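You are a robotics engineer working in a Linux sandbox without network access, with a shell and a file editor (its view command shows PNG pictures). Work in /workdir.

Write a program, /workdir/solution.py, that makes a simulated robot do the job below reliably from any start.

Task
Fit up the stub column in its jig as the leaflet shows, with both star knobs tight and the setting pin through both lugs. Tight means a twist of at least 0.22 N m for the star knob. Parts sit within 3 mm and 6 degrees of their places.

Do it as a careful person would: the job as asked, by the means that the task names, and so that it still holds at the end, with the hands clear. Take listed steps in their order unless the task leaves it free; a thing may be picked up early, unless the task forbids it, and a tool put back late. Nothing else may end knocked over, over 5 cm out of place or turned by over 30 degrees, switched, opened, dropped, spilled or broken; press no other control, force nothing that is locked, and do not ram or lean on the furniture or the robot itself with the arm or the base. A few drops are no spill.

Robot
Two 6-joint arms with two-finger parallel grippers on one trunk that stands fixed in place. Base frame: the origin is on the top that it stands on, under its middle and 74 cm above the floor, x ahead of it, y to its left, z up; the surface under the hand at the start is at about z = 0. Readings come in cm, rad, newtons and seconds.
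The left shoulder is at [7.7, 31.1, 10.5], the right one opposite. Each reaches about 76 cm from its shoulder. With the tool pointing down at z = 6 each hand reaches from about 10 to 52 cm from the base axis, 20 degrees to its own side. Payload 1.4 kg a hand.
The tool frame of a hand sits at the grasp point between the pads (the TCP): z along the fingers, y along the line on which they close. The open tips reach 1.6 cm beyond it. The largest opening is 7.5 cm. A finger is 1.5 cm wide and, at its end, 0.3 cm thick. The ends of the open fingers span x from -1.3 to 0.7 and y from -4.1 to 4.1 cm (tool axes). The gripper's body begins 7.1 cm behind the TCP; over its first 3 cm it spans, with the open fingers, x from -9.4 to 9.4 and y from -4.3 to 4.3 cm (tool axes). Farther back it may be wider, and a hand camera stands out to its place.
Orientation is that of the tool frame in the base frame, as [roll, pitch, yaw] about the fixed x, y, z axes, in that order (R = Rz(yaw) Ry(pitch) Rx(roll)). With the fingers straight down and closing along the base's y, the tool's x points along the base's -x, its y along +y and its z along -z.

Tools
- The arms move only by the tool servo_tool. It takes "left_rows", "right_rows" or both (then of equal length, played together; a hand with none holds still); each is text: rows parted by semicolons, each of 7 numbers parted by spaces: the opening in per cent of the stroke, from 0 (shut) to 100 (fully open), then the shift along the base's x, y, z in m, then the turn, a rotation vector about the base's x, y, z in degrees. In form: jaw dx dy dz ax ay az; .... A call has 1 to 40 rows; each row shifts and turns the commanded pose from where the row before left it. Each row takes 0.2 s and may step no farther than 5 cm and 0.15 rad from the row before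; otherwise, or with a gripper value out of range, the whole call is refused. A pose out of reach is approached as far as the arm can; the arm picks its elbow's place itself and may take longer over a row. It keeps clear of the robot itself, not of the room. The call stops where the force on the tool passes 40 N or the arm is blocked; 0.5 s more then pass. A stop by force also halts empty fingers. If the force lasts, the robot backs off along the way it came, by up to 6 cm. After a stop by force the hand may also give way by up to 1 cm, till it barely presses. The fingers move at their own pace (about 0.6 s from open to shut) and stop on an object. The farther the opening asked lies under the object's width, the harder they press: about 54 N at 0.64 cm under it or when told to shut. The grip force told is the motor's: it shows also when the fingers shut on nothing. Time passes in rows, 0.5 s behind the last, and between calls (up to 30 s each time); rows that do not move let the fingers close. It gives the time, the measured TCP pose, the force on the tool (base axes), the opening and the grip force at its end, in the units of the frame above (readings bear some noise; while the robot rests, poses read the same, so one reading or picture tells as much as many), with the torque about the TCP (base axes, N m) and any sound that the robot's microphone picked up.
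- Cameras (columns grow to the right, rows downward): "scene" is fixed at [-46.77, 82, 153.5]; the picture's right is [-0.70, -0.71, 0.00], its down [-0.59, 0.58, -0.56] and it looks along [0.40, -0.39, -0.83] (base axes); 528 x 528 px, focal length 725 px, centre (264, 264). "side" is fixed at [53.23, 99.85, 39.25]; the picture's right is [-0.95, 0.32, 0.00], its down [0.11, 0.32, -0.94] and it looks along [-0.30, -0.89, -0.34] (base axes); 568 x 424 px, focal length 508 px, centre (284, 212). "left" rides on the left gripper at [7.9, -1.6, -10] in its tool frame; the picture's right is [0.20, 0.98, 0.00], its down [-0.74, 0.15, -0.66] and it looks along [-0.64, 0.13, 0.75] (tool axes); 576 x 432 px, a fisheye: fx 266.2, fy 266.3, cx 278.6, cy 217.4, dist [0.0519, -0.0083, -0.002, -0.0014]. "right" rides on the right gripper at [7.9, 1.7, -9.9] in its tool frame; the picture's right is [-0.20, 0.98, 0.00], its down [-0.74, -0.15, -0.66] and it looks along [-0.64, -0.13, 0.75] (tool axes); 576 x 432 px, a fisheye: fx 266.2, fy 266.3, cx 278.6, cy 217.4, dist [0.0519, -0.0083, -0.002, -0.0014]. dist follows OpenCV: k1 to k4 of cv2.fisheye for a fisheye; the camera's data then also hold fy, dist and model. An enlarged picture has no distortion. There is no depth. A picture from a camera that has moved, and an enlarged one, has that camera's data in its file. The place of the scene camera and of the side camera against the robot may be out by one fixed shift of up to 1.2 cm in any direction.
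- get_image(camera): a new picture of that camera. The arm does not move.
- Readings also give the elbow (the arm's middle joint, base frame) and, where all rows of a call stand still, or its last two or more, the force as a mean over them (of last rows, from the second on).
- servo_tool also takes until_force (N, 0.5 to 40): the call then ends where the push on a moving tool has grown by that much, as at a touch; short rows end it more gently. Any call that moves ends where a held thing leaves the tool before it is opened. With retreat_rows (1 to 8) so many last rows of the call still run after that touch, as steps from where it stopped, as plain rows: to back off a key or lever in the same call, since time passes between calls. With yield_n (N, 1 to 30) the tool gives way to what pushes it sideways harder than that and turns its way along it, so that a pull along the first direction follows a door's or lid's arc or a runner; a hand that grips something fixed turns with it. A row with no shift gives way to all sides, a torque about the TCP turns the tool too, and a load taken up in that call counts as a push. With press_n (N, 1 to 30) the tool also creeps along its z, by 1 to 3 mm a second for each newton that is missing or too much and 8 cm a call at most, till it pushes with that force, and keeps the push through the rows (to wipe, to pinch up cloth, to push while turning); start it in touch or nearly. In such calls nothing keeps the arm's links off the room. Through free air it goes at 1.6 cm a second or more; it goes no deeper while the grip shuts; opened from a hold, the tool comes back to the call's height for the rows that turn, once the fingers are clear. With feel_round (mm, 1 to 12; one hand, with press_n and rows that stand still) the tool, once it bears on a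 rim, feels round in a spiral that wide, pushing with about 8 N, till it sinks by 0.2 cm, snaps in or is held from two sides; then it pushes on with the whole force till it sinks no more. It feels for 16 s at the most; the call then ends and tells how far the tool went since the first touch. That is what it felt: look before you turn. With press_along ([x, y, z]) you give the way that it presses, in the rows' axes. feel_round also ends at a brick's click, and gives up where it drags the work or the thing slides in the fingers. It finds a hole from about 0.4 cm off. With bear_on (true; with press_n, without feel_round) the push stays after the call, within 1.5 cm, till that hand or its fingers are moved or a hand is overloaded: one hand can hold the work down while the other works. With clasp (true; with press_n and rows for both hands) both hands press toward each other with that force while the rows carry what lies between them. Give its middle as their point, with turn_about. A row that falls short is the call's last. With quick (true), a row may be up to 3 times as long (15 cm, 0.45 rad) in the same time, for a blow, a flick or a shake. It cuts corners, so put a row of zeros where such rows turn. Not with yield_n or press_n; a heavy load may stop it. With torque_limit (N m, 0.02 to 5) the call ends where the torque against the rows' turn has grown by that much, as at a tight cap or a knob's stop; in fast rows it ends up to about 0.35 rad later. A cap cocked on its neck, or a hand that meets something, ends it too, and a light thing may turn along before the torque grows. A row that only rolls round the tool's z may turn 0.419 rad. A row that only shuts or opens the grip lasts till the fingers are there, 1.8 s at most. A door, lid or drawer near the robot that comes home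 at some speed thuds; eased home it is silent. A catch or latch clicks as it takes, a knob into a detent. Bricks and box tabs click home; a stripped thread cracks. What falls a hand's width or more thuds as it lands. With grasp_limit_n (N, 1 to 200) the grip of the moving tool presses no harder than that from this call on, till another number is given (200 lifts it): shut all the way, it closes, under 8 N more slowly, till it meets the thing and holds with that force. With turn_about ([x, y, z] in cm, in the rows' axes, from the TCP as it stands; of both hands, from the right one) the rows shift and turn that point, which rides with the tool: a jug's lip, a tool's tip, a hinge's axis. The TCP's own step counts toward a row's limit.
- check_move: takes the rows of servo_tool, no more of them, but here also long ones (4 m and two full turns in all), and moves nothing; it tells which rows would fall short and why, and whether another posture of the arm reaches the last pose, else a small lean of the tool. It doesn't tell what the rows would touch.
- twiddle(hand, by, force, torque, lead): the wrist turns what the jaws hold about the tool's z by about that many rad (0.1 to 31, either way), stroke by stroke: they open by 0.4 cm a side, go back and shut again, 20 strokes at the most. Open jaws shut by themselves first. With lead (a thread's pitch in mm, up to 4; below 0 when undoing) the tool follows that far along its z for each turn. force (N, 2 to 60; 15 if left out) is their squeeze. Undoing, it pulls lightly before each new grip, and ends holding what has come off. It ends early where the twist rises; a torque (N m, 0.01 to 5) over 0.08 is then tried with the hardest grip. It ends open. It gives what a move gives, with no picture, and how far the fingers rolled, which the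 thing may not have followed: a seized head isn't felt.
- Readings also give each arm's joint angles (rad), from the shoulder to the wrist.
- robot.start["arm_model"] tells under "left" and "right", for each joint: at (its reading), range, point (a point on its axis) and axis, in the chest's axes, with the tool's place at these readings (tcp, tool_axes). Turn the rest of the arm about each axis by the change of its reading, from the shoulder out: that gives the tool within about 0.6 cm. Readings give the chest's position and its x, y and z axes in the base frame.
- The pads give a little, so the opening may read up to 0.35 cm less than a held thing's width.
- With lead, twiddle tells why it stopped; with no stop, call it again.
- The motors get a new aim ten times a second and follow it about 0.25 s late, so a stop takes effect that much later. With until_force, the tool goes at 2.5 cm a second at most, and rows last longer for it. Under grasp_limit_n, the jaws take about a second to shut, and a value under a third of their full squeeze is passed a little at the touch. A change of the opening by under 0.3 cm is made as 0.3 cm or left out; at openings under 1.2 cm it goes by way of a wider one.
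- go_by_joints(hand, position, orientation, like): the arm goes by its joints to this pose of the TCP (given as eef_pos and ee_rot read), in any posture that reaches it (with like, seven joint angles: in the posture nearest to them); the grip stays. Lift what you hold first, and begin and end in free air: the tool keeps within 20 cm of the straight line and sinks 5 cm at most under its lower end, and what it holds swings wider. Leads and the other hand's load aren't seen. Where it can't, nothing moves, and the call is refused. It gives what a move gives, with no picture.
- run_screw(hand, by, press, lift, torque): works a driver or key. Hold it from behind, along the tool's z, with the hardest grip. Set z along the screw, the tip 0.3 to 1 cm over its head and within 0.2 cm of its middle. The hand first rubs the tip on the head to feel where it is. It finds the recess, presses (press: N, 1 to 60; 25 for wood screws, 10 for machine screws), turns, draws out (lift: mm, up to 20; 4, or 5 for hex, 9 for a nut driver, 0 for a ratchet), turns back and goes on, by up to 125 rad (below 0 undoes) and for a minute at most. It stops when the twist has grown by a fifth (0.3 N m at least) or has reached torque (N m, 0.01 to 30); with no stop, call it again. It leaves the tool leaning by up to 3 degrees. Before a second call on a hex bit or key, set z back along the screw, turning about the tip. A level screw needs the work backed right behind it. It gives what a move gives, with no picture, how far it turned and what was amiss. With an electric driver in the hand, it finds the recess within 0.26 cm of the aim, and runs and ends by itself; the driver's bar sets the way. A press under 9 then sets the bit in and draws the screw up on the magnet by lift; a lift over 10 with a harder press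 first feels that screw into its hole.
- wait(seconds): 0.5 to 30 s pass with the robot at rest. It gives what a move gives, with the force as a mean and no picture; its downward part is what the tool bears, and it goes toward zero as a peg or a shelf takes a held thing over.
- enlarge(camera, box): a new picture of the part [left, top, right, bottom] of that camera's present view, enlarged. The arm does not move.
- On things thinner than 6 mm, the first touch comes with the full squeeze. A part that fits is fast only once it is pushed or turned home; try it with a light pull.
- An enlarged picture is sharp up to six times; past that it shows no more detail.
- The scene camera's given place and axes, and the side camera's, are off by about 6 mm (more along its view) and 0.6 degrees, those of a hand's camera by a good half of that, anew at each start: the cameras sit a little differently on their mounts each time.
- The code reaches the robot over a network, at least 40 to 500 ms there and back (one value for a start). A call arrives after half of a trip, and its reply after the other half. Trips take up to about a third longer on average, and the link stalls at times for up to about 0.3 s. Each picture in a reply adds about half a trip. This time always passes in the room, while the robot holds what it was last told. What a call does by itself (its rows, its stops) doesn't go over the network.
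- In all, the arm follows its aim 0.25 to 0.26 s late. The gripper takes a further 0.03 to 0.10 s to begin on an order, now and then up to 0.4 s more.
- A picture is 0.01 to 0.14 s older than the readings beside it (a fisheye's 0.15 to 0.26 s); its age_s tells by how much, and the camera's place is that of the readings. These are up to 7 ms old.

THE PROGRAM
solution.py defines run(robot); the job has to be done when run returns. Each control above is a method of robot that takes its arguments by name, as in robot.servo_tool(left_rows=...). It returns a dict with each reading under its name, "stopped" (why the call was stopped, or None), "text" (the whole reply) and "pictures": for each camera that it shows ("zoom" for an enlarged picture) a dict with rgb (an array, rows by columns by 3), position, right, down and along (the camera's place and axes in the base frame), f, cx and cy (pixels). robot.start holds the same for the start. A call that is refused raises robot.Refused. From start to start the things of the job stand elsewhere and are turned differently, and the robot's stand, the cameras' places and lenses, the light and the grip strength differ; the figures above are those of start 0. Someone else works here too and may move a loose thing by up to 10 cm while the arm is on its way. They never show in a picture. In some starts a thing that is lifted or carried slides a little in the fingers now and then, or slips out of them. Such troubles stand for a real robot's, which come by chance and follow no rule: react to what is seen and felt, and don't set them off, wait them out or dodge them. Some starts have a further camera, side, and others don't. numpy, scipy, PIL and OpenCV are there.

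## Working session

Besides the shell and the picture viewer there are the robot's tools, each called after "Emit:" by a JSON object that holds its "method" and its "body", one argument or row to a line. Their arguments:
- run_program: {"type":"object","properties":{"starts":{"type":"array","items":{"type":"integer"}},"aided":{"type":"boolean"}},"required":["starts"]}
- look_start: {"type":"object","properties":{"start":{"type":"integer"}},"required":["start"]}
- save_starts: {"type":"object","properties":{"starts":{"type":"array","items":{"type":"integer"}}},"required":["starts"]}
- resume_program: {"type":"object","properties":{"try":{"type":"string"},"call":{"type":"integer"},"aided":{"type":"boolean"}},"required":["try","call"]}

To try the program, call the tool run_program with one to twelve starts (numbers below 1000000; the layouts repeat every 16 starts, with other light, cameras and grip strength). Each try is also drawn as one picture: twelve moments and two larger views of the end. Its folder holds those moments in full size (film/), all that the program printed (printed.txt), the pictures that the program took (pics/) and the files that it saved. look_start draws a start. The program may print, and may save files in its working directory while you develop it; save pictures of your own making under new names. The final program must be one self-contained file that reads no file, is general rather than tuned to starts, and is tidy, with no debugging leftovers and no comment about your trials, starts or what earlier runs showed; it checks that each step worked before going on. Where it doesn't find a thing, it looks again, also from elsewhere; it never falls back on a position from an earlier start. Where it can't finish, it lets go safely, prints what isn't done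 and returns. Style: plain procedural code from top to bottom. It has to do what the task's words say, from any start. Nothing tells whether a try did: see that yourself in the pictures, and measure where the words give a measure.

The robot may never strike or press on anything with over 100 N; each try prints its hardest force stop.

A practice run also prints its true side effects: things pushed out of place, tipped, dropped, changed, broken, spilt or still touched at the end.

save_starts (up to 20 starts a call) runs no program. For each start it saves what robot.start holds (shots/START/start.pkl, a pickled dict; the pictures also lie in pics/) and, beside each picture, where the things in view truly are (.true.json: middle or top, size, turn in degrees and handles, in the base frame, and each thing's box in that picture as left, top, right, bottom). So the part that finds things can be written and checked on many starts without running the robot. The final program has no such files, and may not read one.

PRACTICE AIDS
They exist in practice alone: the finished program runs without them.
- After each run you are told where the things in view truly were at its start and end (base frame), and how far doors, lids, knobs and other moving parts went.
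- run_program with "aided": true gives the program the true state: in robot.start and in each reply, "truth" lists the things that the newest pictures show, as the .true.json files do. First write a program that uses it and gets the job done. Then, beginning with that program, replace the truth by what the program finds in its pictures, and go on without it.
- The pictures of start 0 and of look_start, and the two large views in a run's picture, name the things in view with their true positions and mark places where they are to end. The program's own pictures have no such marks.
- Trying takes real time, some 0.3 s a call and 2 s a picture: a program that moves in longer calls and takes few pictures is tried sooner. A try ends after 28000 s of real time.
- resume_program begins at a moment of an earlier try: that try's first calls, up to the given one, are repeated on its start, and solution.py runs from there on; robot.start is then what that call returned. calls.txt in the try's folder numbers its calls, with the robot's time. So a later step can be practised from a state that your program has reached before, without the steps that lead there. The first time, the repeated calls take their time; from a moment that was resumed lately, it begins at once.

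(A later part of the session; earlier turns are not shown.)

```bash
cd /workdir/dev; cat find.py plan.py
```

```text
from see import *

# ---------------------------------------------------------------- finding things on the bench

CELL = 0.4
GROUND = np.stack(np.meshgrid(np.arange(-4, 100, CELL), np.arange(-75, 95, CELL)), -1)

# What rides on the two trays, in their frames.
LOADS = {'rest': {'sole': shift(0, -5.25, 2), 'head': shift(0, 7.75, 2)},
         'holder': {**{f'gusset {k + 1}': flat(-4.25, 7.5 - 5 * k, 2, 180) for k in range(4)},
                    **{f'lug {k + 1}': shift(4.25, 7.5 - 5 * k, 2) for k in range(2)}, 'pin': shift(4.25, -5.5, 3.43)}}

# How a thing shows from above: its colour, at which heights, where, and the turn after which it looks the same.
SIGNS = {'jig': ('grey', [2], [oblong(0, 0, 19, 30)], 180),
         'leaflet': ('grey', [0.3], [oblong(1.2, 0, 2, 42)], 150),
         'rest': ('grey', [2.6], [oblong(0, -5.25, 13, 13), oblong(0, 7.75, 9.4, 5.6)], 360),
         'holder': ('brass', [3.45], [oblong(4.25, -5.5, 8.4, 1.2)], 360),
         'post': ('red', [1.5, 5, 8.5], [oblong(0, 0, 5, 5)], 90),
         'strap': ('black', [0.8], [oblong(0, 0, 7, 2.4)], 180),
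         'knob': ('red', [2], [circle(0, 0, 1.8)], 7.5)}


def colour_maps(cell, seen):
    """Sorts a picture's pixels by how they differ from the bench's wood; 'clear' leaves out the gripper."""
    if 'colours' not in seen:
        picture, mount = seen['picture'], cell[seen['hand']]['mount']
        height, width = picture['rgb'].shape[:2]
        clear = in_picture(picture, np.stack(np.meshgrid(np.arange(width), np.arange(height)), -1)).astype(np.uint8)
        for triangle in joined([fingers_mesh(seen['opening'], 0.15), PALM])['triangles']:
            rim = np.linspace(triangle, np.roll(triangle, -1, 0), 6).transpose(1, 0, 2).reshape(-1, 3)
            cv2.fillPoly(clear, [project(picture, apply(inverse(mount), rim)).astype(np.int32)], 0)
        r, g, b = np.log(cv2.GaussianBlur(picture['rgb'].astype(np.float32), (0, 0), 0.8) + 6).transpose(2, 0, 1)
        values = np.stack([r - g, g - b, g], -1)
        likely = (clear > 0) & (values[..., 1] > 0.2) & (values[..., 0] < 0.6) & (values[..., 2] > 4.1)
        red, yellow, light = (values - np.median(values[likely if likely.any() else clear > 0], 0)).transpose(2, 0, 1)
        grey = np.clip((-yellow - red - 0.2) / 0.2, 0, 1)
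        maps = {'clear': clear, 'grey': grey, 'black': grey * np.clip((-light - 0.2) / 0.3, 0, 1),
                'wood': (np.abs(red) < 0.15) & (np.abs(yellow) < 0.15), 'red': np.clip((red - 0.25) / 0.2, 0, 1),
                'brass': np.clip((yellow - 0.3) / 0.3, 0, 1) * (red < 0.5)}
        seen['colours'] = {colour: shown.astype(np.float16) for colour, shown in maps.items()}
    return seen['colours']


def plan_view(cell, views, colour, level):
    """The bench from above at one height: 1 where the views show the colour, -1 where not, 0 where unseen."""
    total, weight = 0, 1e-7
    for seen in views:
        P = apply(inverse(tool_of(cell, seen) @ cell[seen['hand']]['mount']), np.dstack([GROUND, np.full(GROUND.shape[:2], level)]))
        pixels = (project(seen['picture'], P) - 0.5).astype(np.float32)
        shown, clear = (cv2.remap(colour_maps(cell, seen)[key].astype(np.float32), pixels, None, cv2.INTER_LINEAR) for key in (colour, 'clear'))
        trust = clear * (P[..., 2] > 0) / np.linalg.norm(P, axis=2) ** 3
        total, weight = total + trust * (2 * shown - 1), weight + trust
    return (total / weight).astype(np.float32)


def bench_top(cell):
    """Which cells of the ground lie on the bench: the hull of its largest stretch of wood."""
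    wood = cv2.morphologyEx((plan_view(cell, cell['views'], 'wood', 0) > 0.3).astype(np.uint8), cv2.MORPH_OPEN, np.ones((7, 7)))
    patches = [c for c in cv2.findContours(wood, cv2.RETR_EXTERNAL, cv2.CHAIN_APPROX_SIMPLE)[0] if cv2.contourArea(c) > 2000]
    if not patches:
        return np.ones_like(wood)
    return cv2.fillConvexPoly(np.zeros_like(wood), cv2.convexHull(np.vstack(patches)), 1)


def taken(cell, without=()):
    """Which cells of the ground lie under the robot's stand or a known thing."""
    mask = np.zeros(GROUND.shape[:2], np.uint8)
    for back, half in zip(*obstacles(dict(cell, unseen=[]), without=without)):
        corners = apply(inverse(back), np.array(list(itertools.product(BOTH, repeat=3))) * (half + 0.3))
        cv2.fillConvexPoly(mask, cv2.convexHull(((corners[:, :2] - GROUND[0, 0]) / CELL).round().astype(np.int32)), 1)
    return mask > 0


def candidates(cell, views, kind, count, without=()):
    """The poses at which the plan view is most like the thing's sign, each with its score."""
    colour, levels, patches, period = SIGNS[kind]
    plan = np.min([plan_view(cell, views, colour, level) for level in levels], 0)
    plan[taken(cell, without)] = -0.5
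    half = int(np.abs(np.vstack(patches)).max() * 1.3 / CELL) + 6
    yaws, scores = np.arange(0, period, 3 if half > 40 else 7.5) - period // 2, []
    for yaw in yaws:
        inside = np.zeros((2 * half + 1, 2 * half + 1), np.uint8)
        for patch in patches:
            cv2.fillPoly(inside, [np.round((patch @ turn('z', yaw)[:2, :2].T / CELL + half) * 16).astype(np.int32)], 1, shift=4)
        ring = cv2.dilate(inside, cv2.getStructuringElement(cv2.MORPH_ELLIPSE, (9, 9))) - inside
        if kind == 'leaflet':
            back, aside = ((np.indices(inside.shape).T - half) @ turn('z', yaw)[:2, :2] * CELL).T.transpose(0, 2, 1)
            ring = ring * (back < 1.5) * np.where(np.abs(aside) > 21, 8, 1)
        scores.append(cv2.filter2D(plan, -1, (inside / inside.sum() - ring / ring.sum()).astype(np.float32) / 2))
    scores, found = np.array(scores) * cv2.erode(cell['bench'], np.ones((9, 9)), borderValue=0), []
    for _ in range(count):
        k, row, column = np.unravel_index(scores.argmax(), scores.shape)
        found.append((flat(*GROUND[row, column], 0, yaws[k]), scores[k, row, column]))
        alike = np.abs(wrap(yaws - yaws[k], period)) < 91
        scores[alike, max(row - 8, 0):row + 9, max(column - 8, 0):column + 9] = -1
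    return found


def scene_of(cell, hand, tool, opening, things, unsure):
    """The things, with the hand at a pose about as unsure as given, its fingers and its camera."""
    scene = {name: dict(n, u=np.zeros(6)) for name, n in things.items()}
    scene[hand] = node(None, tool, root=unsure)
    scene['fingers'] = node(hand, np.eye(4), joined([fingers_mesh(opening, 0.05), PALM]), traced=False)
    scene['camera'] = node(hand, cell[hand]['mount'])
    return scene


def calibrate_joints(cell, jig):
    """Finds the joints' offsets and the jig's pose from all the views that show the jig."""
    sightings = []
    for seen in cell['views']:
        hand = seen['hand']
        if 'on jig' not in seen:
            scene = scene_of(cell, hand, tool_of(cell, seen), seen['opening'], {'jig': node(None, jig, MESH['jig'])}, doubt(1, 1, 0.6, 3, 3, 3))
            seen['on jig'] = None
            if len(outline(scene, seen['picture'], 'camera', 5)['own']) > 130:
                search(scene, hand, seen['picture'], 'camera')
                fit(scene, [(seen['picture'], 'camera')], (6, 4, 3, 2))
                note('jig view', hand, share(scene['jig']), scene['jig']['expected'])
                if share(scene['jig']) > 0.45:
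                    spread = 4 * scene[hand]['covariance'] + doubt(0.07, 0.07, 0.07, 0.15, 0.15, 0.15) ** 2
                    seen['on jig'] = inverse(jig) @ placed(scene, hand), np.linalg.inv(np.linalg.cholesky(spread))
        if seen['on jig']:
            sightings.append((hand, seen['joints'], *seen['on jig']))

    def arms(x):
        """The readings are true where a hand starts, so the offsets go with a shift of the arm's foot."""
        for hand, part in zip(SIDE, x[3:].reshape(2, 9)):
            offsets, q = np.radians(part[:6]), cell[hand]['first joints']
            ends = links(DRAWN[hand], np.array([q, q + offsets]))[-1][:, :3, 3]
            yield hand, dict(cell[hand], offsets=offsets, foot=DRAWN[hand]['foot'] + ends[0] - ends[1] + part[6:])

    def misses(x):
        arm, M = dict(arms(x)), jig @ flat(x[0], x[1], 0, x[2])
        rows = [weight @ to_twist(inverse(M @ tool) @ links(arm[hand], q + arm[hand]['offsets'])[-1]) for hand, q, tool, weight in sightings]
        return np.concatenate(rows + [x / np.r_[5, 5, 5, np.tile([0.35, 0.8, 2, 4, 1.2, 2.5, 0.12, 0.12, 0.2], 2)]])

    x = least_squares(misses, np.zeros(21), loss='soft_l1').x
    cell.update(arms(x))
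    note('offsets', x[3:], 'rms', np.sqrt(np.mean(misses(x) ** 2)), 'jig', (jig @ flat(x[0], x[1], 0, x[2]))[:2, 3], yaw_of(jig) + x[2])
    return jig @ flat(x[0], x[1], 0, x[2]), {hand: sum(s[0] == hand for s in sightings) for hand in SIDE}


def group(cell, name, M):
    """The nodes of a thing at a pose, with what it still bears."""
    nodes = {name: node(None, M, MESH[kind_of(name)])}
    return nodes | {part: dict(node(name, at, MESH[kind_of(part)]), home=at) for part, at in LOADS.get(name, {}).items() if part not in cell['things']}


def confirm(cell, views, name, M):
    """Fits a candidate to the two views that show most of it; gives its pose and the share of its edges found."""
    scenes = []
    for seen in views:
        scene = scene_of(cell, seen['hand'], tool_of(cell, seen), seen['opening'], group(cell, name, M), doubt(0.2, 0.2, 0.2, 0.3, 0.3, 0.3))
        scenes.append((len(outline(scene, seen['picture'], 'camera', 3)['own']), scene, seen['picture']))
    results = [(M, 0.0)]
    for count, scene, picture in sorted(scenes, key=lambda entry: -entry[0])[:2]:
        if count > 15:
            scene[name]['root'] = doubt(0.8, 0.8, yaw={'knob': 20, 'post': 25, 'strap': 6}.get(kind_of(name), 2.5))
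            search(scene, name, picture, 'camera', count=500)
            fit(scene, [(picture, 'camera')], (4, 3, 2), 3)
            nodes = [scene[part] for part in group(cell, name, M)]
            results.append((placed(scene, name), sum(n['matched'] for n in nodes) / max(sum(n['expected'] for n in nodes), 15)))
    return max(results, key=lambda result: result[1])


def locate(cell, name, views):
    """Enters a thing among the known ones if the views show it; tells whether they do."""
    found = []
    for M, score in candidates(cell, views, kind_of(name), 3):
        if score > 0.35:
            M, edges = confirm(cell, views, name, M)
            found += [(score * edges, M)] if edges > 0.4 else []
    note('locate', name, [(round(float(s), 2), M[:2, 3]) for s, M in found])
    if found:
        cell['things'].update(group(cell, name, max(found, key=lambda entry: entry[0])[1]))
    return bool(found)


def survey(cell):
    """Calibrates both arms on the jig and finds every thing on the bench."""
    for hand in SIDE:
        glide(cell, hand, shift(-2, 0, 5) @ tool_now(cell, hand) @ turn('y', -12), 2)
        park(cell, hand)
    for spots in ([(32, 14), (32, -4)], [(40, 30), (40, -25)], [(22, 0), (22, 10)]):
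        for hand, spot in zip(SIDE, spots):
            view(cell, (*spot, 0), 36, [hand])
            calibrate_mount(cell, hand)
        cell['bench'] = bench_top(cell)
        jig, score = candidates(cell, cell['views'], 'jig', 1)[0]
        if score > 0.55:
            break
    else:
        raise Trouble('the jig was not found')
    for hand, spots in zip(SIDE, ([(24, 48), (46, 52), (62, 40)], [(24, -14), (46, -22), (34, -42)])):
        for roll, distance in ((1.4, 30), (0.0, 26), (-1.2, 30), (0.0, 38)):
            view(cell, jig[:3, 3] + (0, 4 * SIDE[hand], 2), distance, [hand], roll * SIDE[hand])
        for spot in spots:
            view(cell, (*spot, 0), 36, [hand])
        calibrate_mount(cell, hand)
    jig, counts = calibrate_joints(cell, jig)
    if min(counts.values()) < 2:
        raise Trouble('the arms could not be calibrated on the jig')
    cell['things'].update(group(cell, 'jig', jig))
    missing = ['rest', 'holder', 'leaflet', 'post', 'strap 1', 'strap 2', 'knob 1', 'knob 2']
    for spots in ([], [(30, 70), (50, 0)], [(12, 50), (12, -8)], [(50, 25), (58, -35)], [(15, 18), (15, -50)], [(60, 65), (35, 5)]):
        for hand, spot in zip(SIDE, spots):
            view(cell, (*spot, 0), 33, [hand])
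        cell['bench'] = bench_top(cell)
        missing = [name for name in missing if not locate(cell, name, cell['views'])]
        if not missing:
            cell['unseen'] = []
            return
    raise Trouble('not found: ' + ', '.join(missing))
from find import *

# ---------------------------------------------------------------- choosing hands and grips

def sine(degrees):
    return np.sin(np.radians(degrees))


def toe(lean):
    """How far the lowest corner of a leaning finger lies under the middle of its end."""
    return max(0.5 * sine(lean), -0.76 * sine(lean))


def grip(kind, end, heading, lean, width, spare, cost, skews=()):
    """A way to hold a thing: the middle of the fingers' ends in the thing's frame, and the hand's slant.
    Its exits are the moves, along the fingers or straight up, that take the fingers clear of the thing.
    Its skews are turns that a thing on the bare bench may be left to make as the fingers shut."""
    tool, exits = aimed(end, heading, lean) @ shift(z=-1.6), []
    fingers = hand_balls('left', 0)[:, :3] * (1, 0, 1)
    for way in [(0, 0, -1)] + [tool[2, :3]] * (lean != 0):
        shifts = np.outer(np.arange(1.5, 9, 0.25), way)
        points = apply(tool, fingers + shifts[:, None])
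        gaps = np.min([gaps_to(inverse(frame), half, points).min(1) for frame, half in BLOCKS[kind]], 0)
        exits.append(pose(shifts[np.argmax(gaps > 1.1)]))
    if abs(lean) < 15:
        exits.append(exits[-1] @ shift(z=1.6) @ turn('y', -9) @ shift(z=-1.6))
    return {'tool': tool, 'lean': lean, 'exits': exits, 'width': width, 'opening': min(width + 2 * spare, STROKE), 'cost': cost,
            'skews': [pose(end) @ turn('z', a) @ inverse(pose(end)) for a in skews], 'slack': 0.0}


GRIPS = {
    'sole': [grip('sole', (-0.3 + 0.5 * sine(a), side * 4.525, 0.05 + toe(a)), 0, a, 3.95, 0.8, a / 8) for a in (0, 10, 20, 30) for side in BOTH],
    'head': [grip('head', (-0.4 + 1.2 * sine(a), 0, -0.45 + toe(a)), 0, a, 5.6, 0.7, a / 30) for a in (0, 12, 24, 36, 45)],
    'strap': [grip('strap', (-0.4 + sine(a), 0, 0.15 + toe(a)), 0, a, 2.4, 0.7, abs(a) / 30) for a in (-30, -15, 0, 12, 24, 34, 42)]
    + [grip('strap', (x, 0, 0.1 + toe(a)), 0, a, 2.4, 1.2, 4, (-24, -12, 12, 24)) for x, a in ((-2.2, 46), (0, 40), (1, -36))]
    + [grip('strap', (0, -0.4 + 0.5 * sine(a), 0.15 + toe(a)), 90, a, 7.0, 0.3, 6 + abs(a) / 30) for a in (-36, -18, 0, 20, 40)],
    'knob': [grip('knob', (0.9 * sine(a), 0, 0.5), 0, a, 3.3, 0.95, abs(a) / 30) for a in (-28, -14, 0, 12, 24, 36, 44)],
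    'post': [grip('post', (x, 0, z), 0, a, 5.0, 1.0, abs(a - 15) / 30) for x, z, a in
             ((-0.6, 6.8, 0), (0, 6.8, 15), (0.6, 6.8, 30), (1.1, 6.8, 45), (1.3, 7.0, 60))]
    + [grip('post', (x, 0, z), 0, a, 5.0, 1.25, 3 - 2 * x, (-24, -12, 12, 24)) for x, z, a in ((0.2, 7.6, 70), (-0.5, 9.1, 78), (-1.2, 9.2, 76))],
    'gusset': [grip('gusset', (-0.85, 0, 2.7), 180, a, 0.6, 0.6, abs(a - 45) / 15) for a in (38, 45, 54)]
    + [grip('gusset', (-0.9, 0, 2.7), 180, a, 0.6, 0.6, 0.5 + abs(a) / 30) for a in (-24, -12, 0, 12, 24)]
    + [grip('gusset', (-0.6, 0, 3.2), 0, a, 0.6, 0.6, 1 + abs(a) / 15) for a in (-20, -10, 0)]
    + [grip('gusset', (x, 0, z), 0, a, 0.6, 0.6, 2 + a / 10) for x, z, a in ((0.1, 2.6, 7), (0.6, 1.8, 11))],
    'lug': [grip('lug', (-0.5 + 1.8 * sine(a), 0, 1.6 + 0.6 * sine(a)), 0, a, 0.6, 0.5, abs(a) / 45) for a in (-15, 0, 15, 30, 45)]
    + [grip('lug', (0, 0, 3.0), 0, a, 0.6, 0.5, a / 30) for a in (52, 58)],
    'pin': [grip('pin', (x, 0, -0.55), 0, a, 1.2, 0.5, abs(a - 45) / 20) for x, a in ((-3.6, 32), (-3.4, 45), (-3.3, 56))]
    + [grip('pin', (-3.4, 0, -0.55), 180, a, 1.2, 0.5, 1.5) for a in (0, -15, -30)]}
GRIPS['post'] += [grip('post', apply(turn('z', 90) @ g['tool'], (0, 0, 1.6)), 90, g['lean'], 5.0, g['opening'] / 2 - 2.5, g['cost'],
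                       (-24, -12, 12, 24) if g['skews'] else ()) for g in GRIPS['post']]

# The turns that leave a thing looking the same.
ALIKE = {kind: [turn('z', a) for a in range(0, 360, step)] for kind, step in
         {'sole': 90, 'head': 180, 'strap': 180, 'knob': 60, 'post': 180, 'gusset': 360, 'lug': 180}.items()}
ALIKE['pin'] = [turn('xz', (roll, a)) for a in (0, 180) for roll in (0, -15, 15, -30, 30, -45, 45, -60, 60)]

# How high a thing's frame is when it stands on the bench, and how far it is lifted to be clear of its place.
FOOT = {'sole': 0, 'head': 0, 'strap': 0, 'knob': 0, 'post': 0, 'gusset': 0.56, 'lug': 0.56}
LIFT = {'sole': 3.2, 'head': 2.2, 'strap': 3.3, 'knob': 2.6, 'post': 2.4, 'gusset': 2.4, 'lug': 2.0, 'pin': 2.0}


def station(parent, at, **marks):
    return {'parent': parent, 'at': at, **marks}


GOALS = {'sole': [station('jig', shift(z=2))],
         'strap': [station('jig', flat(a * 4.5, a * 9, 2.6, 90)) for a in BOTH],
         'knob': [station('jig', shift(a * 4.5, a * 9, 3.6), strokes=(120,)) for a in BOTH],
         'post': [station('sole', turn('z', 90))],
         'gusset': [station('sole', turn('z', a) @ shift(4.5, 0, 0.6)) for a in range(0, 360, 90)],
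         'head': [station('post', shift(z=10))],
         'lug': [station('head', shift(0, a * 1.6, 0.6)) for a in BOTH],
         'pin': [station('head', flat(0, 0, 3.2, 90))]}


def where(cell, place):
    return placed(cell['things'], place['parent']) @ place['at']


def lifted(kind, place, M, more=0.0):
    """The pose from which a held thing goes to M at a station: a gusset keeps off the post, the pin comes endwise."""
    if kind == 'pin' and place['parent'] == 'head':
        return shift(z=0.4 * more) @ M @ shift(-place.get('endwise', 7.6) - 0.5 * more)
    height = (LIFT[kind] if place['parent'] else 1.2) + more
    return shift(z=height) @ M @ shift(0.2 * height * (kind == 'gusset' and place['parent'] == 'sole'))


def reach_cost(cell, hand, kind, place, g, way):
    """How awkward it is for an arm to serve a station by a grip, and the joint angles that it passes there."""
    M = where(cell, place) @ way['alike']
    tool = M @ g['tool']
    askew = abs(tool[2, 1])
    if askew > 0.3 and kind != 'pin' or way['stroke'] and abs(g['lean']) > 25:
        return np.inf, None
    strokes = [M @ turn('z', -a) @ g['tool'] for a in np.arange(way['stroke'] + 15, 20, -45)]
    q = [joints_for(cell[hand], passed) for passed in [tool, lifted(kind, place, M) @ g['tool'], tool @ way['exit']] + strokes]
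    room = min(leeway(cell[hand], angles) for angles in q) + g['slack'] / 8
    if room < 0.03:
        return np.inf, None
    cost = g['cost'] / 2 + way['cost'] + 30 * (1 - way['exit'][2, 2]) + askew * (3 if place['parent'] == 'holder' else 1)
    cost += 0.12 / room + 0.12 / min(angles[2] - 0.2 for angles in q) ** 2 + 0.4 * abs(q[0][4]) + 0.2 * abs(q[0][5])
    if way['stroke']:
        cost += abs(g['lean']) / 8 + 3e4 / way['stroke'] ** 2 - 1.5
    return cost, np.vstack([np.linspace(q[0], end, 12)[[1, 6, 11]] for end in q[1:3]] + q[3:])


def crowding_cost(cell, hand, q, g, blocks):
    """Grows as the fingers, or with a wider berth the rest of the arm, come near to other things."""
    balls = np.unique(np.vstack([hand_balls(hand, g['opening']), hand_balls(hand, g['width'])]), axis=0)
    gap, berth = (clearance(cell, hand, q, balls[rows], blocks).min() + g['slack'] for rows in (balls[:, 3] == 0, balls[:, 3] > 0))
    return 0.2 / gap + 1.2 / (berth - 0.3) if gap > 0.05 and berth > 0.5 else np.inf


def ways_at(cell, name, place, holds, alikes=None):
    """The best way in which each hold, a hand and a grip, can serve a station:
    its cost, the thing's like pose, the fingers' exit and, for a knob, the stroke."""
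    kind, ways, blocks = kind_of(name), {}, obstacles(cell, without=[name])
    for k, (hand, g) in holds.items():
        skews = [(np.eye(4), 0)] + [(skew, 2 + abs(yaw_of(skew)) / 12) for skew in g['skews'] if place is cell['things'][name] and not alikes]
        tries = [{'alike': alike @ skew, 'cost': cost, 'exit': out, 'stroke': stroke} for alike in alikes or ALIKE[kind]
                 for skew, cost in skews for out in g['exits'] for stroke in place.get('strokes', (0,))]
        least = np.inf
        for cost, q, way in sorted(((*reach_cost(cell, hand, kind, place, g, way), way) for way in tries), key=lambda entry: entry[0])[:16]:
            if cost + 0.6 < least:
                cost += crowding_cost(cell, hand, q, g, blocks)
                if cost < least:
                    least, ways[k] = cost, dict(way, cost=cost)
    return ways


def cheapest(here, there):
    """The cost of the best single carry between two stations, and its hold."""
    return min(((here[k]['cost'] + there[k]['cost'], k) for k in here if k in there), default=(np.inf, None))


def free_spots(cell, name, goal):
    """Stations on the bare bench, the handiest first."""
    kind = kind_of(name)
    if kind not in FOOT:
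        return []
    room = cv2.distanceTransform((cell['bench'] * ~taken(cell, [name])).astype(np.uint8), cv2.DIST_L2, 5) * CELL
    spots = GROUND[::8, ::8][room[::8, ::8] > {'sole': 10.5, 'head': 6.5}.get(kind, 4.8)]
    reach = np.linalg.norm(spots[:, None] - [(6, 30), (6, -30)], axis=2).min(1)
    start, end = (np.linalg.norm(spots - where(cell, place)[:2, 3], axis=1) for place in (cell['things'][name], goal))
    chosen = []
    for spot in spots[np.argsort(end + 0.3 * start + 2 * np.maximum(22 - reach, 0))]:
        if len(chosen) < 70 and all(np.linalg.norm(spot - before) > 5 for before in chosen):
            chosen.append(spot)
    return [station(None, flat(*spot, FOOT[kind], yaw)) for spot in chosen for yaw in range(0, 360 // len(ALIKE[kind]), 30)]


def holds_of(grips):
    return dict(enumerate(itertools.product(SIDE, grips)))


def present_hold(cell, name):
    """The hand that holds a thing, and the grip as it truly is."""
    thing = cell['things'][name]
    return thing['parent'], dict(thing['grip'], tool=inverse(thing['at']), cost=0, slack=0.2)


def choose(cell, name, goal, stops=None):
    """The first carry of the best way to the goal, straight or, if stops are given, by one of them or by the bare bench
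    for a new grip: its cost, hand and grip, the way at the start, the station and the way there."""
    thing, kind = cell['things'][name], kind_of(name)
    holds = holds_of(GRIPS[kind])
    there = ways_at(cell, name, goal, holds)
    if thing['parent'] in SIDE:
        holds[-1], here = present_hold(cell, name), {-1: {'cost': 1}}
        there |= ways_at(cell, name, goal, {-1: holds[-1]})
    else:
        here = ways_at(cell, name, thing, holds)
    for k, way in (*here.items(), *there.items()):
        way['cost'] += 2.5 * cell['failures'].count((name, holds[k][0], holds[k][1]['lean']))
    direct, key = cheapest(here, there)
    best, place, ways = direct, goal, there
    if best > 9 and here and there and stops is not None:
        for count, stop in enumerate(stops + free_spots(cell, name, goal)):
            via = ways_at(cell, name, stop, {k: holds[k] for k in here})
            first, first_key = cheapest(here, via)
            if first < best:
                second, _ = cheapest(ways_at(cell, name, stop, {k: holds[k] for k in there if k >= 0}), there)
                cost = first + second + (stop['parent'] is None) * FOOT[kind] * 3
                if cost < best and second < direct - 1:
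                    best, key, place, ways = cost, first_key, stop, via
            if best < 9 + count / 8:
                break
    if key is None:
        return {'cost': np.inf}
    return {'cost': best, 'hand': holds[key][0], 'grip': holds[key][1], 'from': here[key], 'place': place, 'to': ways[key]}
```

```bash
cd /workdir/dev; sed -n 1,330p handle.py
```

```text
from plan import *

# ---------------------------------------------------------------- close looks

LOOSE = doubt(0.6, 0.6, yaw=3)
SEATED = doubt(0.04, 0.04, 0.01, 0.3, 0.3, 0.6)
UNSEATED = doubt(0.2, 0.2, 0.2, 3, 3, 3)
GRIPPED = doubt(0.06, 0.04, 0.06, 0.7, 1, 0.7)
SLIPPED = doubt(0.5, 0.05, 0.5, 2, 10, 2)


def in_own_frame(at, root):
    """A doubt about the parent's origin and axes, as it is in the frame of a child at that pose."""
    back = at[:3, :3].T
    return np.block([[back, back @ np.cross(at[:3, 3], np.eye(3))], [np.zeros((3, 3)), back]]) @ root


def corners_of(things, name):
    return apply(placed(things, name), things[name]['mesh']['edges'][:, 0])


def put(things, name, parent, at, homed=True):
    """Notes where a thing is. A home is a pose that it keeps to, so that the errors of many looks do not add up."""
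    things[name].update(parent=parent, at=at, home=at if homed else None)


def attach(things, name, parent):
    put(things, name, parent, inverse(placed(things, parent)) @ placed(things, name), False)


def home_of(n):
    return n['at'] if n.get('home') is None else n['home']


def loosen(n, root):
    """Frees a node about its home, beginning from where it stands."""
    n.update(at=home_of(n), root=root, u=np.linalg.lstsq(root, to_twist(inverse(home_of(n)) @ n['at']), rcond=None)[0])


def turn_tabs(scene, picture):
    """Turns the post by a right angle if its tabs show better that way."""
    poses, scores = [local(scene['post']) @ turn('z', a) for a in (0, 90)], []
    for M in poses:
        seen = outline(dict(scene, post=dict(scene['post'], at=M, root=None)), picture, 'camera', 3)
        rows = (seen['owner'] == 'post') & (seen['own'][:, 2] > 10.1)
        offsets, strengths = edges_near(picture, seen['pixels'][rows], seen['normals'][rows], 3) if rows.any() else np.zeros((2, 1, 1))
        scores.append((strengths * np.exp(-0.25 * offsets ** 2)).max(1).mean())
    note('post tabs', np.array(scores))
    scene['post'].update(at=poses[int(scores[1] > scores[0] + 0.05)], u=np.zeros(6))


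def second_try(scene, views, name, root, judged):
    """Searches afresh for one node of a poor fit; gives the scene that shows the judged node better."""
    second = {key: dict(n) for key, n in scene.items()}
    second[name].update(root=root, u=np.zeros(6))
    if len(views) > 1 and second[name]['parent'] not in SIDE:
        search(second, name, *views[0])
        fit(second, views[:1], (3, 2))
        second[name].update(at=local(second[name]), root=root / 3, u=np.zeros(6))
    search(second, name, *views[-1], blurs=(12, 7, 4, 2) if len(views) > 1 else (6, 4, 2, 1), count=1000)
    second[name].update(at=local(second[name]), root=root, u=np.zeros(6))
    fit(second, views, (6, 4, 2), 6)
    note('AGAIN', name, judged, share(scene[judged]), share(second[judged]))
    return second if share(second[judged]) > share(scene[judged]) + 0.03 else scene


def levelled(M, before):
    """The pose M of a thing that has only slid and turned on the bench since it stood as before."""
    return flat(*M[:2, 3], before[2, 3], yaw_of(M @ inverse(before))) @ pose(rotation=before[:3, :3])


def look(cell, hand, focus, points=None, unsure=None, rough=False):
    """Fits the hand, its load and what stands with the focus to new pictures; gives the share of the focus's edges
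    that were found, or None where it is out of sight. An enlarged picture is added round the points, if there are any."""
    views = [(wide_picture(cell, hand), 'camera')]
    things, arm, tool = cell['things'], cell[hand], tool_now(cell, hand)
    tops = {name: lineage(things, name)[-1] for name in things if name not in SIDE}
    anchor, near, unsure = tops[focus], {}, unsure or {}
    for name, top in tops.items():
        if top in (hand, anchor):
            near[name] = dict(things[name], at=things[name]['at'] if top == hand or name in unsure else home_of(things[name]), root=None)
        elif top not in SIDE and np.linalg.norm(things[top]['at'][:2, 3] - tool[:2, 3]) < 22:
            near[name] = dict(things[name], root=None, traced=False)
    held = [name for name in near if tops[name] == hand]
    scene = scene_of(cell, hand, tool, cell['now'][hand + '_grip_width'], near, doubt(0.3, 0.3, 0.3, 0.7, 0.7, 0.7))
    if anchor in (hand, 'jig'):
        lost, wide = hand, doubt(0.7, 0.7, 0.5, 1, 1, 1.5)
    else:
        attitude = pose(rotation=things[anchor]['at'][:3, :3])
        lost, wide = anchor, in_own_frame(attitude, doubt(1, 1, 0.5, yaw={'knob': 15, 'holder': 2, 'rest': 2}.get(kind_of(anchor), 5)))
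        scene[lost]['root'] = in_own_frame(attitude, LOOSE)
    if rough and anchor != hand:
        scene[lost]['root'] = wide
        search(scene, lost, *views[0])
    fit(scene, views, (7, 4))
    for name in near:
        if near[name]['traced'] and tops[name] != name:
            loosen(scene[name], in_own_frame(near[name]['at'], GRIPPED) if name in held else unsure.get(name, SEATED))
    fit(scene, views, (3, 2))
    if points is not None:
        points = apply(placed(scene, focus) @ inverse(placed(things, focus)), points)
        views.append((close_picture(cell, hand, apply(inverse(placed(scene, 'camera')), points)), 'camera'))
        fit(scene, views, (9, 5, 3, 2), 6)
        if focus == anchor == 'post':
            turn_tabs(scene, views[1][0])
    judged = focus if focus not in unsure or focus == anchor else near[focus]['parent']
    if anchor != hand and scene[judged]['expected'] > 40 and share(scene[judged]) < 0.55:
        scene = second_try(scene, views, lost, wide, judged)
    for name in held:
        if scene[name]['expected'] > 40 and share(scene[name]) < 0.66:
            scene = second_try(scene, views, name, in_own_frame(near[name]['at'], SLIPPED), name)
    for name, root in unsure.items():
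        if name != anchor and scene[name]['expected'] > 40 and share(scene[name]) < 0.66:
            scene = second_try(scene, views, name, root, name)
    note('look', snap(scene, views, focus), focus, ' '.join(f"{n[:3]}{n[-1]}={share(scene[n]):.2f}/{scene[n]['expected']:.0f}" for n in near if n in (focus, anchor, *held, *unsure)),
         'hand', np.array(step_between(tool, placed(scene, hand))) * (1, 1, 1, 57.3, 57.3, 57.3))
    found = {name: local(scene[name]) for name in near if share(scene[name]) > 0.38}
    if any(tops[name] == anchor != hand for name in found):
        found[anchor] = levelled(local(scene[anchor]), things[anchor]['at'])
        things[hand]['at'] = found[anchor] @ inverse(local(scene[anchor])) @ placed(scene, hand)
        arm['drift'] = np.eye(4)
        arm['drift'] = from_twist(step_between(tool_now(cell, hand), things[hand]['at']))
    for name, at in found.items():
        if name == focus or name in held:
            note('   moved', name, to_twist(inverse(things[name]['at']) @ at) * (1, 1, 1, 57.3, 57.3, 57.3), (local(scene[name]) - at)[2, 3])
        things[name]['at'] = at
        if name in held and np.linalg.norm(np.linalg.solve(GRIPPED, to_twist(at @ inverse(home_of(things[name]))))) > 4:
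            note('SLID', name, to_twist(at @ inverse(home_of(things[name]))) * (1, 1, 1, 57.3, 57.3, 57.3))
            things[name]['home'] = at
    return share(scene[focus]) if scene[focus]['expected'] > 25 else None


def look_at_load(cell, name):
    """Sees how a thing lies in the fingers, where it may have slid down."""
    corners = corners_of(cell['things'], name)
    found = look(cell, cell['things'][name]['parent'], name, np.vstack([corners, corners - (0, 0, 1)]))
    if not still_held(cell, name) or found is not None and found < 0.38:
        raise Trouble(f'the {name} is not in the fingers')


def inspect(cell, name, unsure=None, sides=None):
    """Goes to look at a thing from near by; gives the share of its edges that were found."""
    hand = view(cell, corners_of(cell['things'], name).mean(0), 21, sides=sides)
    if hand is None:
        return 0.0
    look(cell, hand, lineage(cell['things'], name)[-1], rough=True)
    return look(cell, hand, name, corners_of(cell['things'], name), unsure or {name: UNSEATED}) or 0.0


def seek(cell, name):
    """Finds a thing that may not be where it was: it, or the tray under it, may have been moved."""
    things = cell['things']
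    if things[name]['parent'] not in SIDE and inspect(cell, name) > 0.45:
        return
    moved = things[name]['parent'] if things[name]['parent'] in LOADS else name
    x, y, _ = placed(things, moved)[:3, 3]
    for part in [part for part in things if moved in lineage(things, part)]:
        del things[part]
    cell['unseen'], first = [block(x, y, 30, 30, 0, 11)], len(cell['views'])
    for dx, dy in ((0, 0), (-10, 0), (5, 14), (5, -14), (14, 0), (-12, 18), (-12, -18)):
        if view(cell, (x + dx, y + dy, 0), 32) and locate(cell, moved, cell['views'][first:]):
            cell['unseen'] = []
            if moved == 'post':
                inspect(cell, 'post')
            return
    raise Trouble(f'the {name} was not found')


# ---------------------------------------------------------------- picking up

def hover(cell, hand, tools):
    """Goes through free air to the first of these poses that the arm takes with ease, or else to the last."""
    balls, blocks = load_balls(cell, hand), obstacles(cell, hand)
    choices = [joints_for(cell[hand], tool) for tool in tools]
    easy = (q for q in choices if leeway(cell[hand], q) > 0.05 and clearance(cell, hand, q, balls, blocks)[0] > 0.9)
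    travel(cell, hand, next(easy, choices[-1]))


def reach_for(cell, name, hand, g, way, unsure=None, place=None):
    """Brings the open fingers round a thing, or round the place where it should be, by sight."""
    things = cell['things']
    place = place or things[name]

    def tool(out):
        return where(cell, place) @ way['alike'] @ g['tool'] @ out

    def seen(rough):
        found = look(cell, hand, name, corners_of(things, name), unsure, rough)
        if found is not None and found < 0.38:
            raise Trouble(f'the {name} is not where it was')

    park(cell, other(hand))
    cell[hand]['jaw'] = g['opening']
    hover(cell, hand, [shift(z=more) @ tool(way['exit']) for more in (2.5, 1.2, 0)])
    seen(True)
    if not ways_at(cell, name, place, {0: (hand, dict(g, slack=0.15))}, [way['alike']]):
        raise Trouble(f'the {name} cannot be taken that way')
    for out, within in ((way['exit'], 0.2), (np.eye(4), 0.12)):
        for tries in range(4):
            far, turned = miss(cell, hand, tool(out))
            note('  miss', far, turned)
            if far < within * (1 + tries / 2) and turned < 1.5 + tries / 2:
                break
            if far > 0.8 or turned > 4:
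                glide(cell, hand, tool(out))
            settle(cell, hand, tool(out), within)
            seen(False)
        else:
            if miss(cell, hand, tool(out))[0] > 0.5:
                raise Trouble(f'the {hand} hand does not get to the {name}')


def grasp(cell, name, hand, g, way):
    """Shuts the fingers on a thing and sees how it lies between them."""
    things = cell['things']
    width = open_to(cell, hand, 0)
    note('  shut', width)
    if abs(width - g['width']) > 0.3:
        raise Trouble(f'the {name} was not gripped')
    things[name].update(at=things[name]['at'] @ way['alike'], home=None, grip=g)
    look(cell, hand, name, corners_of(things, name), {name: doubt(0.05, 0.1, 0.02, 1, 0.5, 1.5)})
    off = to_twist(inverse(things[hand]['at']) @ placed(things, name) @ g['tool'])
    note('  gripped', off * (1, 1, 1, 57.3, 57.3, 57.3))
    put(things, name, hand, from_twist(off * (1, 0, 1, 0, 1, 0)) @ inverse(g['tool']))


def pick(cell, name, plan):
    """Takes a thing by the planned grip and lifts it clear."""
    things, hand, g = cell['things'], plan['hand'], plan['grip']
    note('PICK', name, hand, 'lean', g['lean'], 'cost', plan['cost'], 't', cell['now']['time'])
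    place = dict(things[name])
    reach_for(cell, name, hand, g, plan['from'])
    grasp(cell, name, hand, g, plan['from'])
    clear = lifted(kind_of(name), place, placed(things, name), 0.5) @ inverse(things[name]['at'])
    if name != 'pin' or place['parent'] != 'head':
        rise(cell, hand, 1.2, 5)
    glide(cell, hand, clear, 0.7)
    settle(cell, hand, clear, 0.5, tries=2)
    look_at_load(cell, name)


def still_held(cell, name):
    thing = cell['things'][name]
    return thing['parent'] in SIDE and abs(cell['now'][thing['parent'] + '_grip_width'] - thing['grip']['width']) < 0.35


# ---------------------------------------------------------------- setting down
# For each kind: how far over its place it first meets something, how it is tilted to go in, and what is looked at.

MEETS = {'sole': 1.7, 'strap': 2.0, 'knob': 1.05, 'post': 0.6, 'gusset': 0.56, 'head': 0.6, 'lug': 0.56}
TILTS = {'post': (0.0, 2.5, 2.5, 1.5, 1.5), 'gusset': (-0.56, 0.9, 0.3, 4, 3), 'head': (0.0, 2.5, 1.0, 3, 2), 'lug': (-0.56, 1.1, 0.3, 4, 3)}
SIGHT = {'sole': (5.5, 5.5, 2.5), 'strap': (3.5, 1.5, 3), 'knob': (2.2, 2.2, 3.5), 'post': (5, 5, 3), 'gusset': (3, 2.5, 4),
         'head': (4.7, 2.8, 1.5), 'lug': (3, 2.5, 4), 'pin': (5, 2.5, 2)}


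def goal_of(cell, plan):
    return where(cell, plan['place']) @ plan['to']['alike']


def off_goal(cell, name, plan):
    """The twist from the planned pose to the held thing."""
    return to_twist(inverse(goal_of(cell, plan)) @ placed(cell['things'], name))


def holding_at(cell, name, plan, M):
    """The tool pose that holds the thing at M from its planned pose."""
    return goal_of(cell, plan) @ M @ inverse(cell['things'][name]['at'])


def look_at_place(cell, name, plan, rough=False):
    """Looks at the held thing and at the place that it goes to."""
    if not still_held(cell, name):
        raise Trouble(f'the {name} slipped out')
    x, y, z = SIGHT[kind_of(name)]
    points = apply(goal_of(cell, plan), list(itertools.product((-x, x), (-y, y), (-0.5, z))))
    base = plan['place']['parent']
    for afresh in (rough, True):
        found = look(cell, plan['hand'], base or name, None if rough and base else points, rough=afresh)
        if found is None or found > 0.3:
            return
    raise Trouble(f'the {base or name} was not seen')


def carry(cell, name, plan):
    """Takes the held thing through free air to just short of its place; where the post will hide it, it is looked at first."""
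    M, back = goal_of(cell, plan), inverse(cell['things'][name]['at'])
    if kind_of(name) == 'gusset' and plan['place']['parent'] == 'sole' and back[0, 0] < 0:
        hover(cell, plan['hand'], [M @ shift(1.5, y, z) @ back for z in (6.5, 5) for y in (6, -6, 4.5, -4.5)] + [lifted('gusset', plan['place'], M) @ back])
        look_at_load(cell, name)
        back = inverse(cell['things'][name]['at'])
    hover(cell, plan['hand'], [lifted(kind_of(name), plan['place'], M, more) @ back for more in (2, 1, 0)])
    look_at_place(cell, name, plan, rough=True)
    ways = ways_at(cell, name, plan['place'], {0: present_hold(cell, name)}, [plan['to']['alike']])
    if not ways:
        raise Trouble(f'the {name} has shifted too far in the fingers')
    plan['to'] = ways[0]


def line_up(cell, name, plan, M, within, point=(0, 0, 0)):
    """Brings the held thing, by sight, to M from its planned pose."""
    hand, things = plan['hand'], cell['things']
    if miss(cell, hand, holding_at(cell, name, plan, M))[0] > 0.8:
        glide(cell, hand, holding_at(cell, name, plan, M), 0.7)
    for _ in range(4):
        settle(cell, hand, holding_at(cell, name, plan, M), 0.7 * within, apply(things[name]['at'], point))
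        look_at_place(cell, name, plan)
        far, turned = miss(cell, hand, holding_at(cell, name, plan, M), apply(things[name]['at'], point))
        note('  lined', far, turned, off_goal(cell, name, plan) * (1, 1, 1, 57.3, 57.3, 57.3))
        if far < within and turned < 0.9:
            return


def tilted(key, level):
    return shift(*key[:3]) @ shift(z=level) @ turn('xy', key[3:]) @ shift(z=-level)


def lead(cell, name, plan, keys, level=0.0):
    """Leads the held thing through poses, each x, y, z, roll and pitch about a point at that level."""
    keys = np.array(keys, float)
    path = np.vstack([np.linspace(a, b, 4 + int(2 * np.abs(b - a)[:3].max()), endpoint=False) for a, b in zip(keys, keys[1:])] + [keys[-1]])
    return sweep(cell, plan['hand'], [holding_at(cell, name, plan, tilted(key, level)) for key in path])


def seat(cell, name, plan, attempt):
    """One try at setting the held thing into its place. A close fit goes in tilted: its lowest corner is set
    inside the hole and drawn into the hole's corner, and the thing is righted as it sinks."""
    kind, hand = kind_of(name), plan['hand']
    meets = MEETS[kind]
    if kind in TILTS:
        level, length, width, roll, pitch = TILTS[kind]
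```

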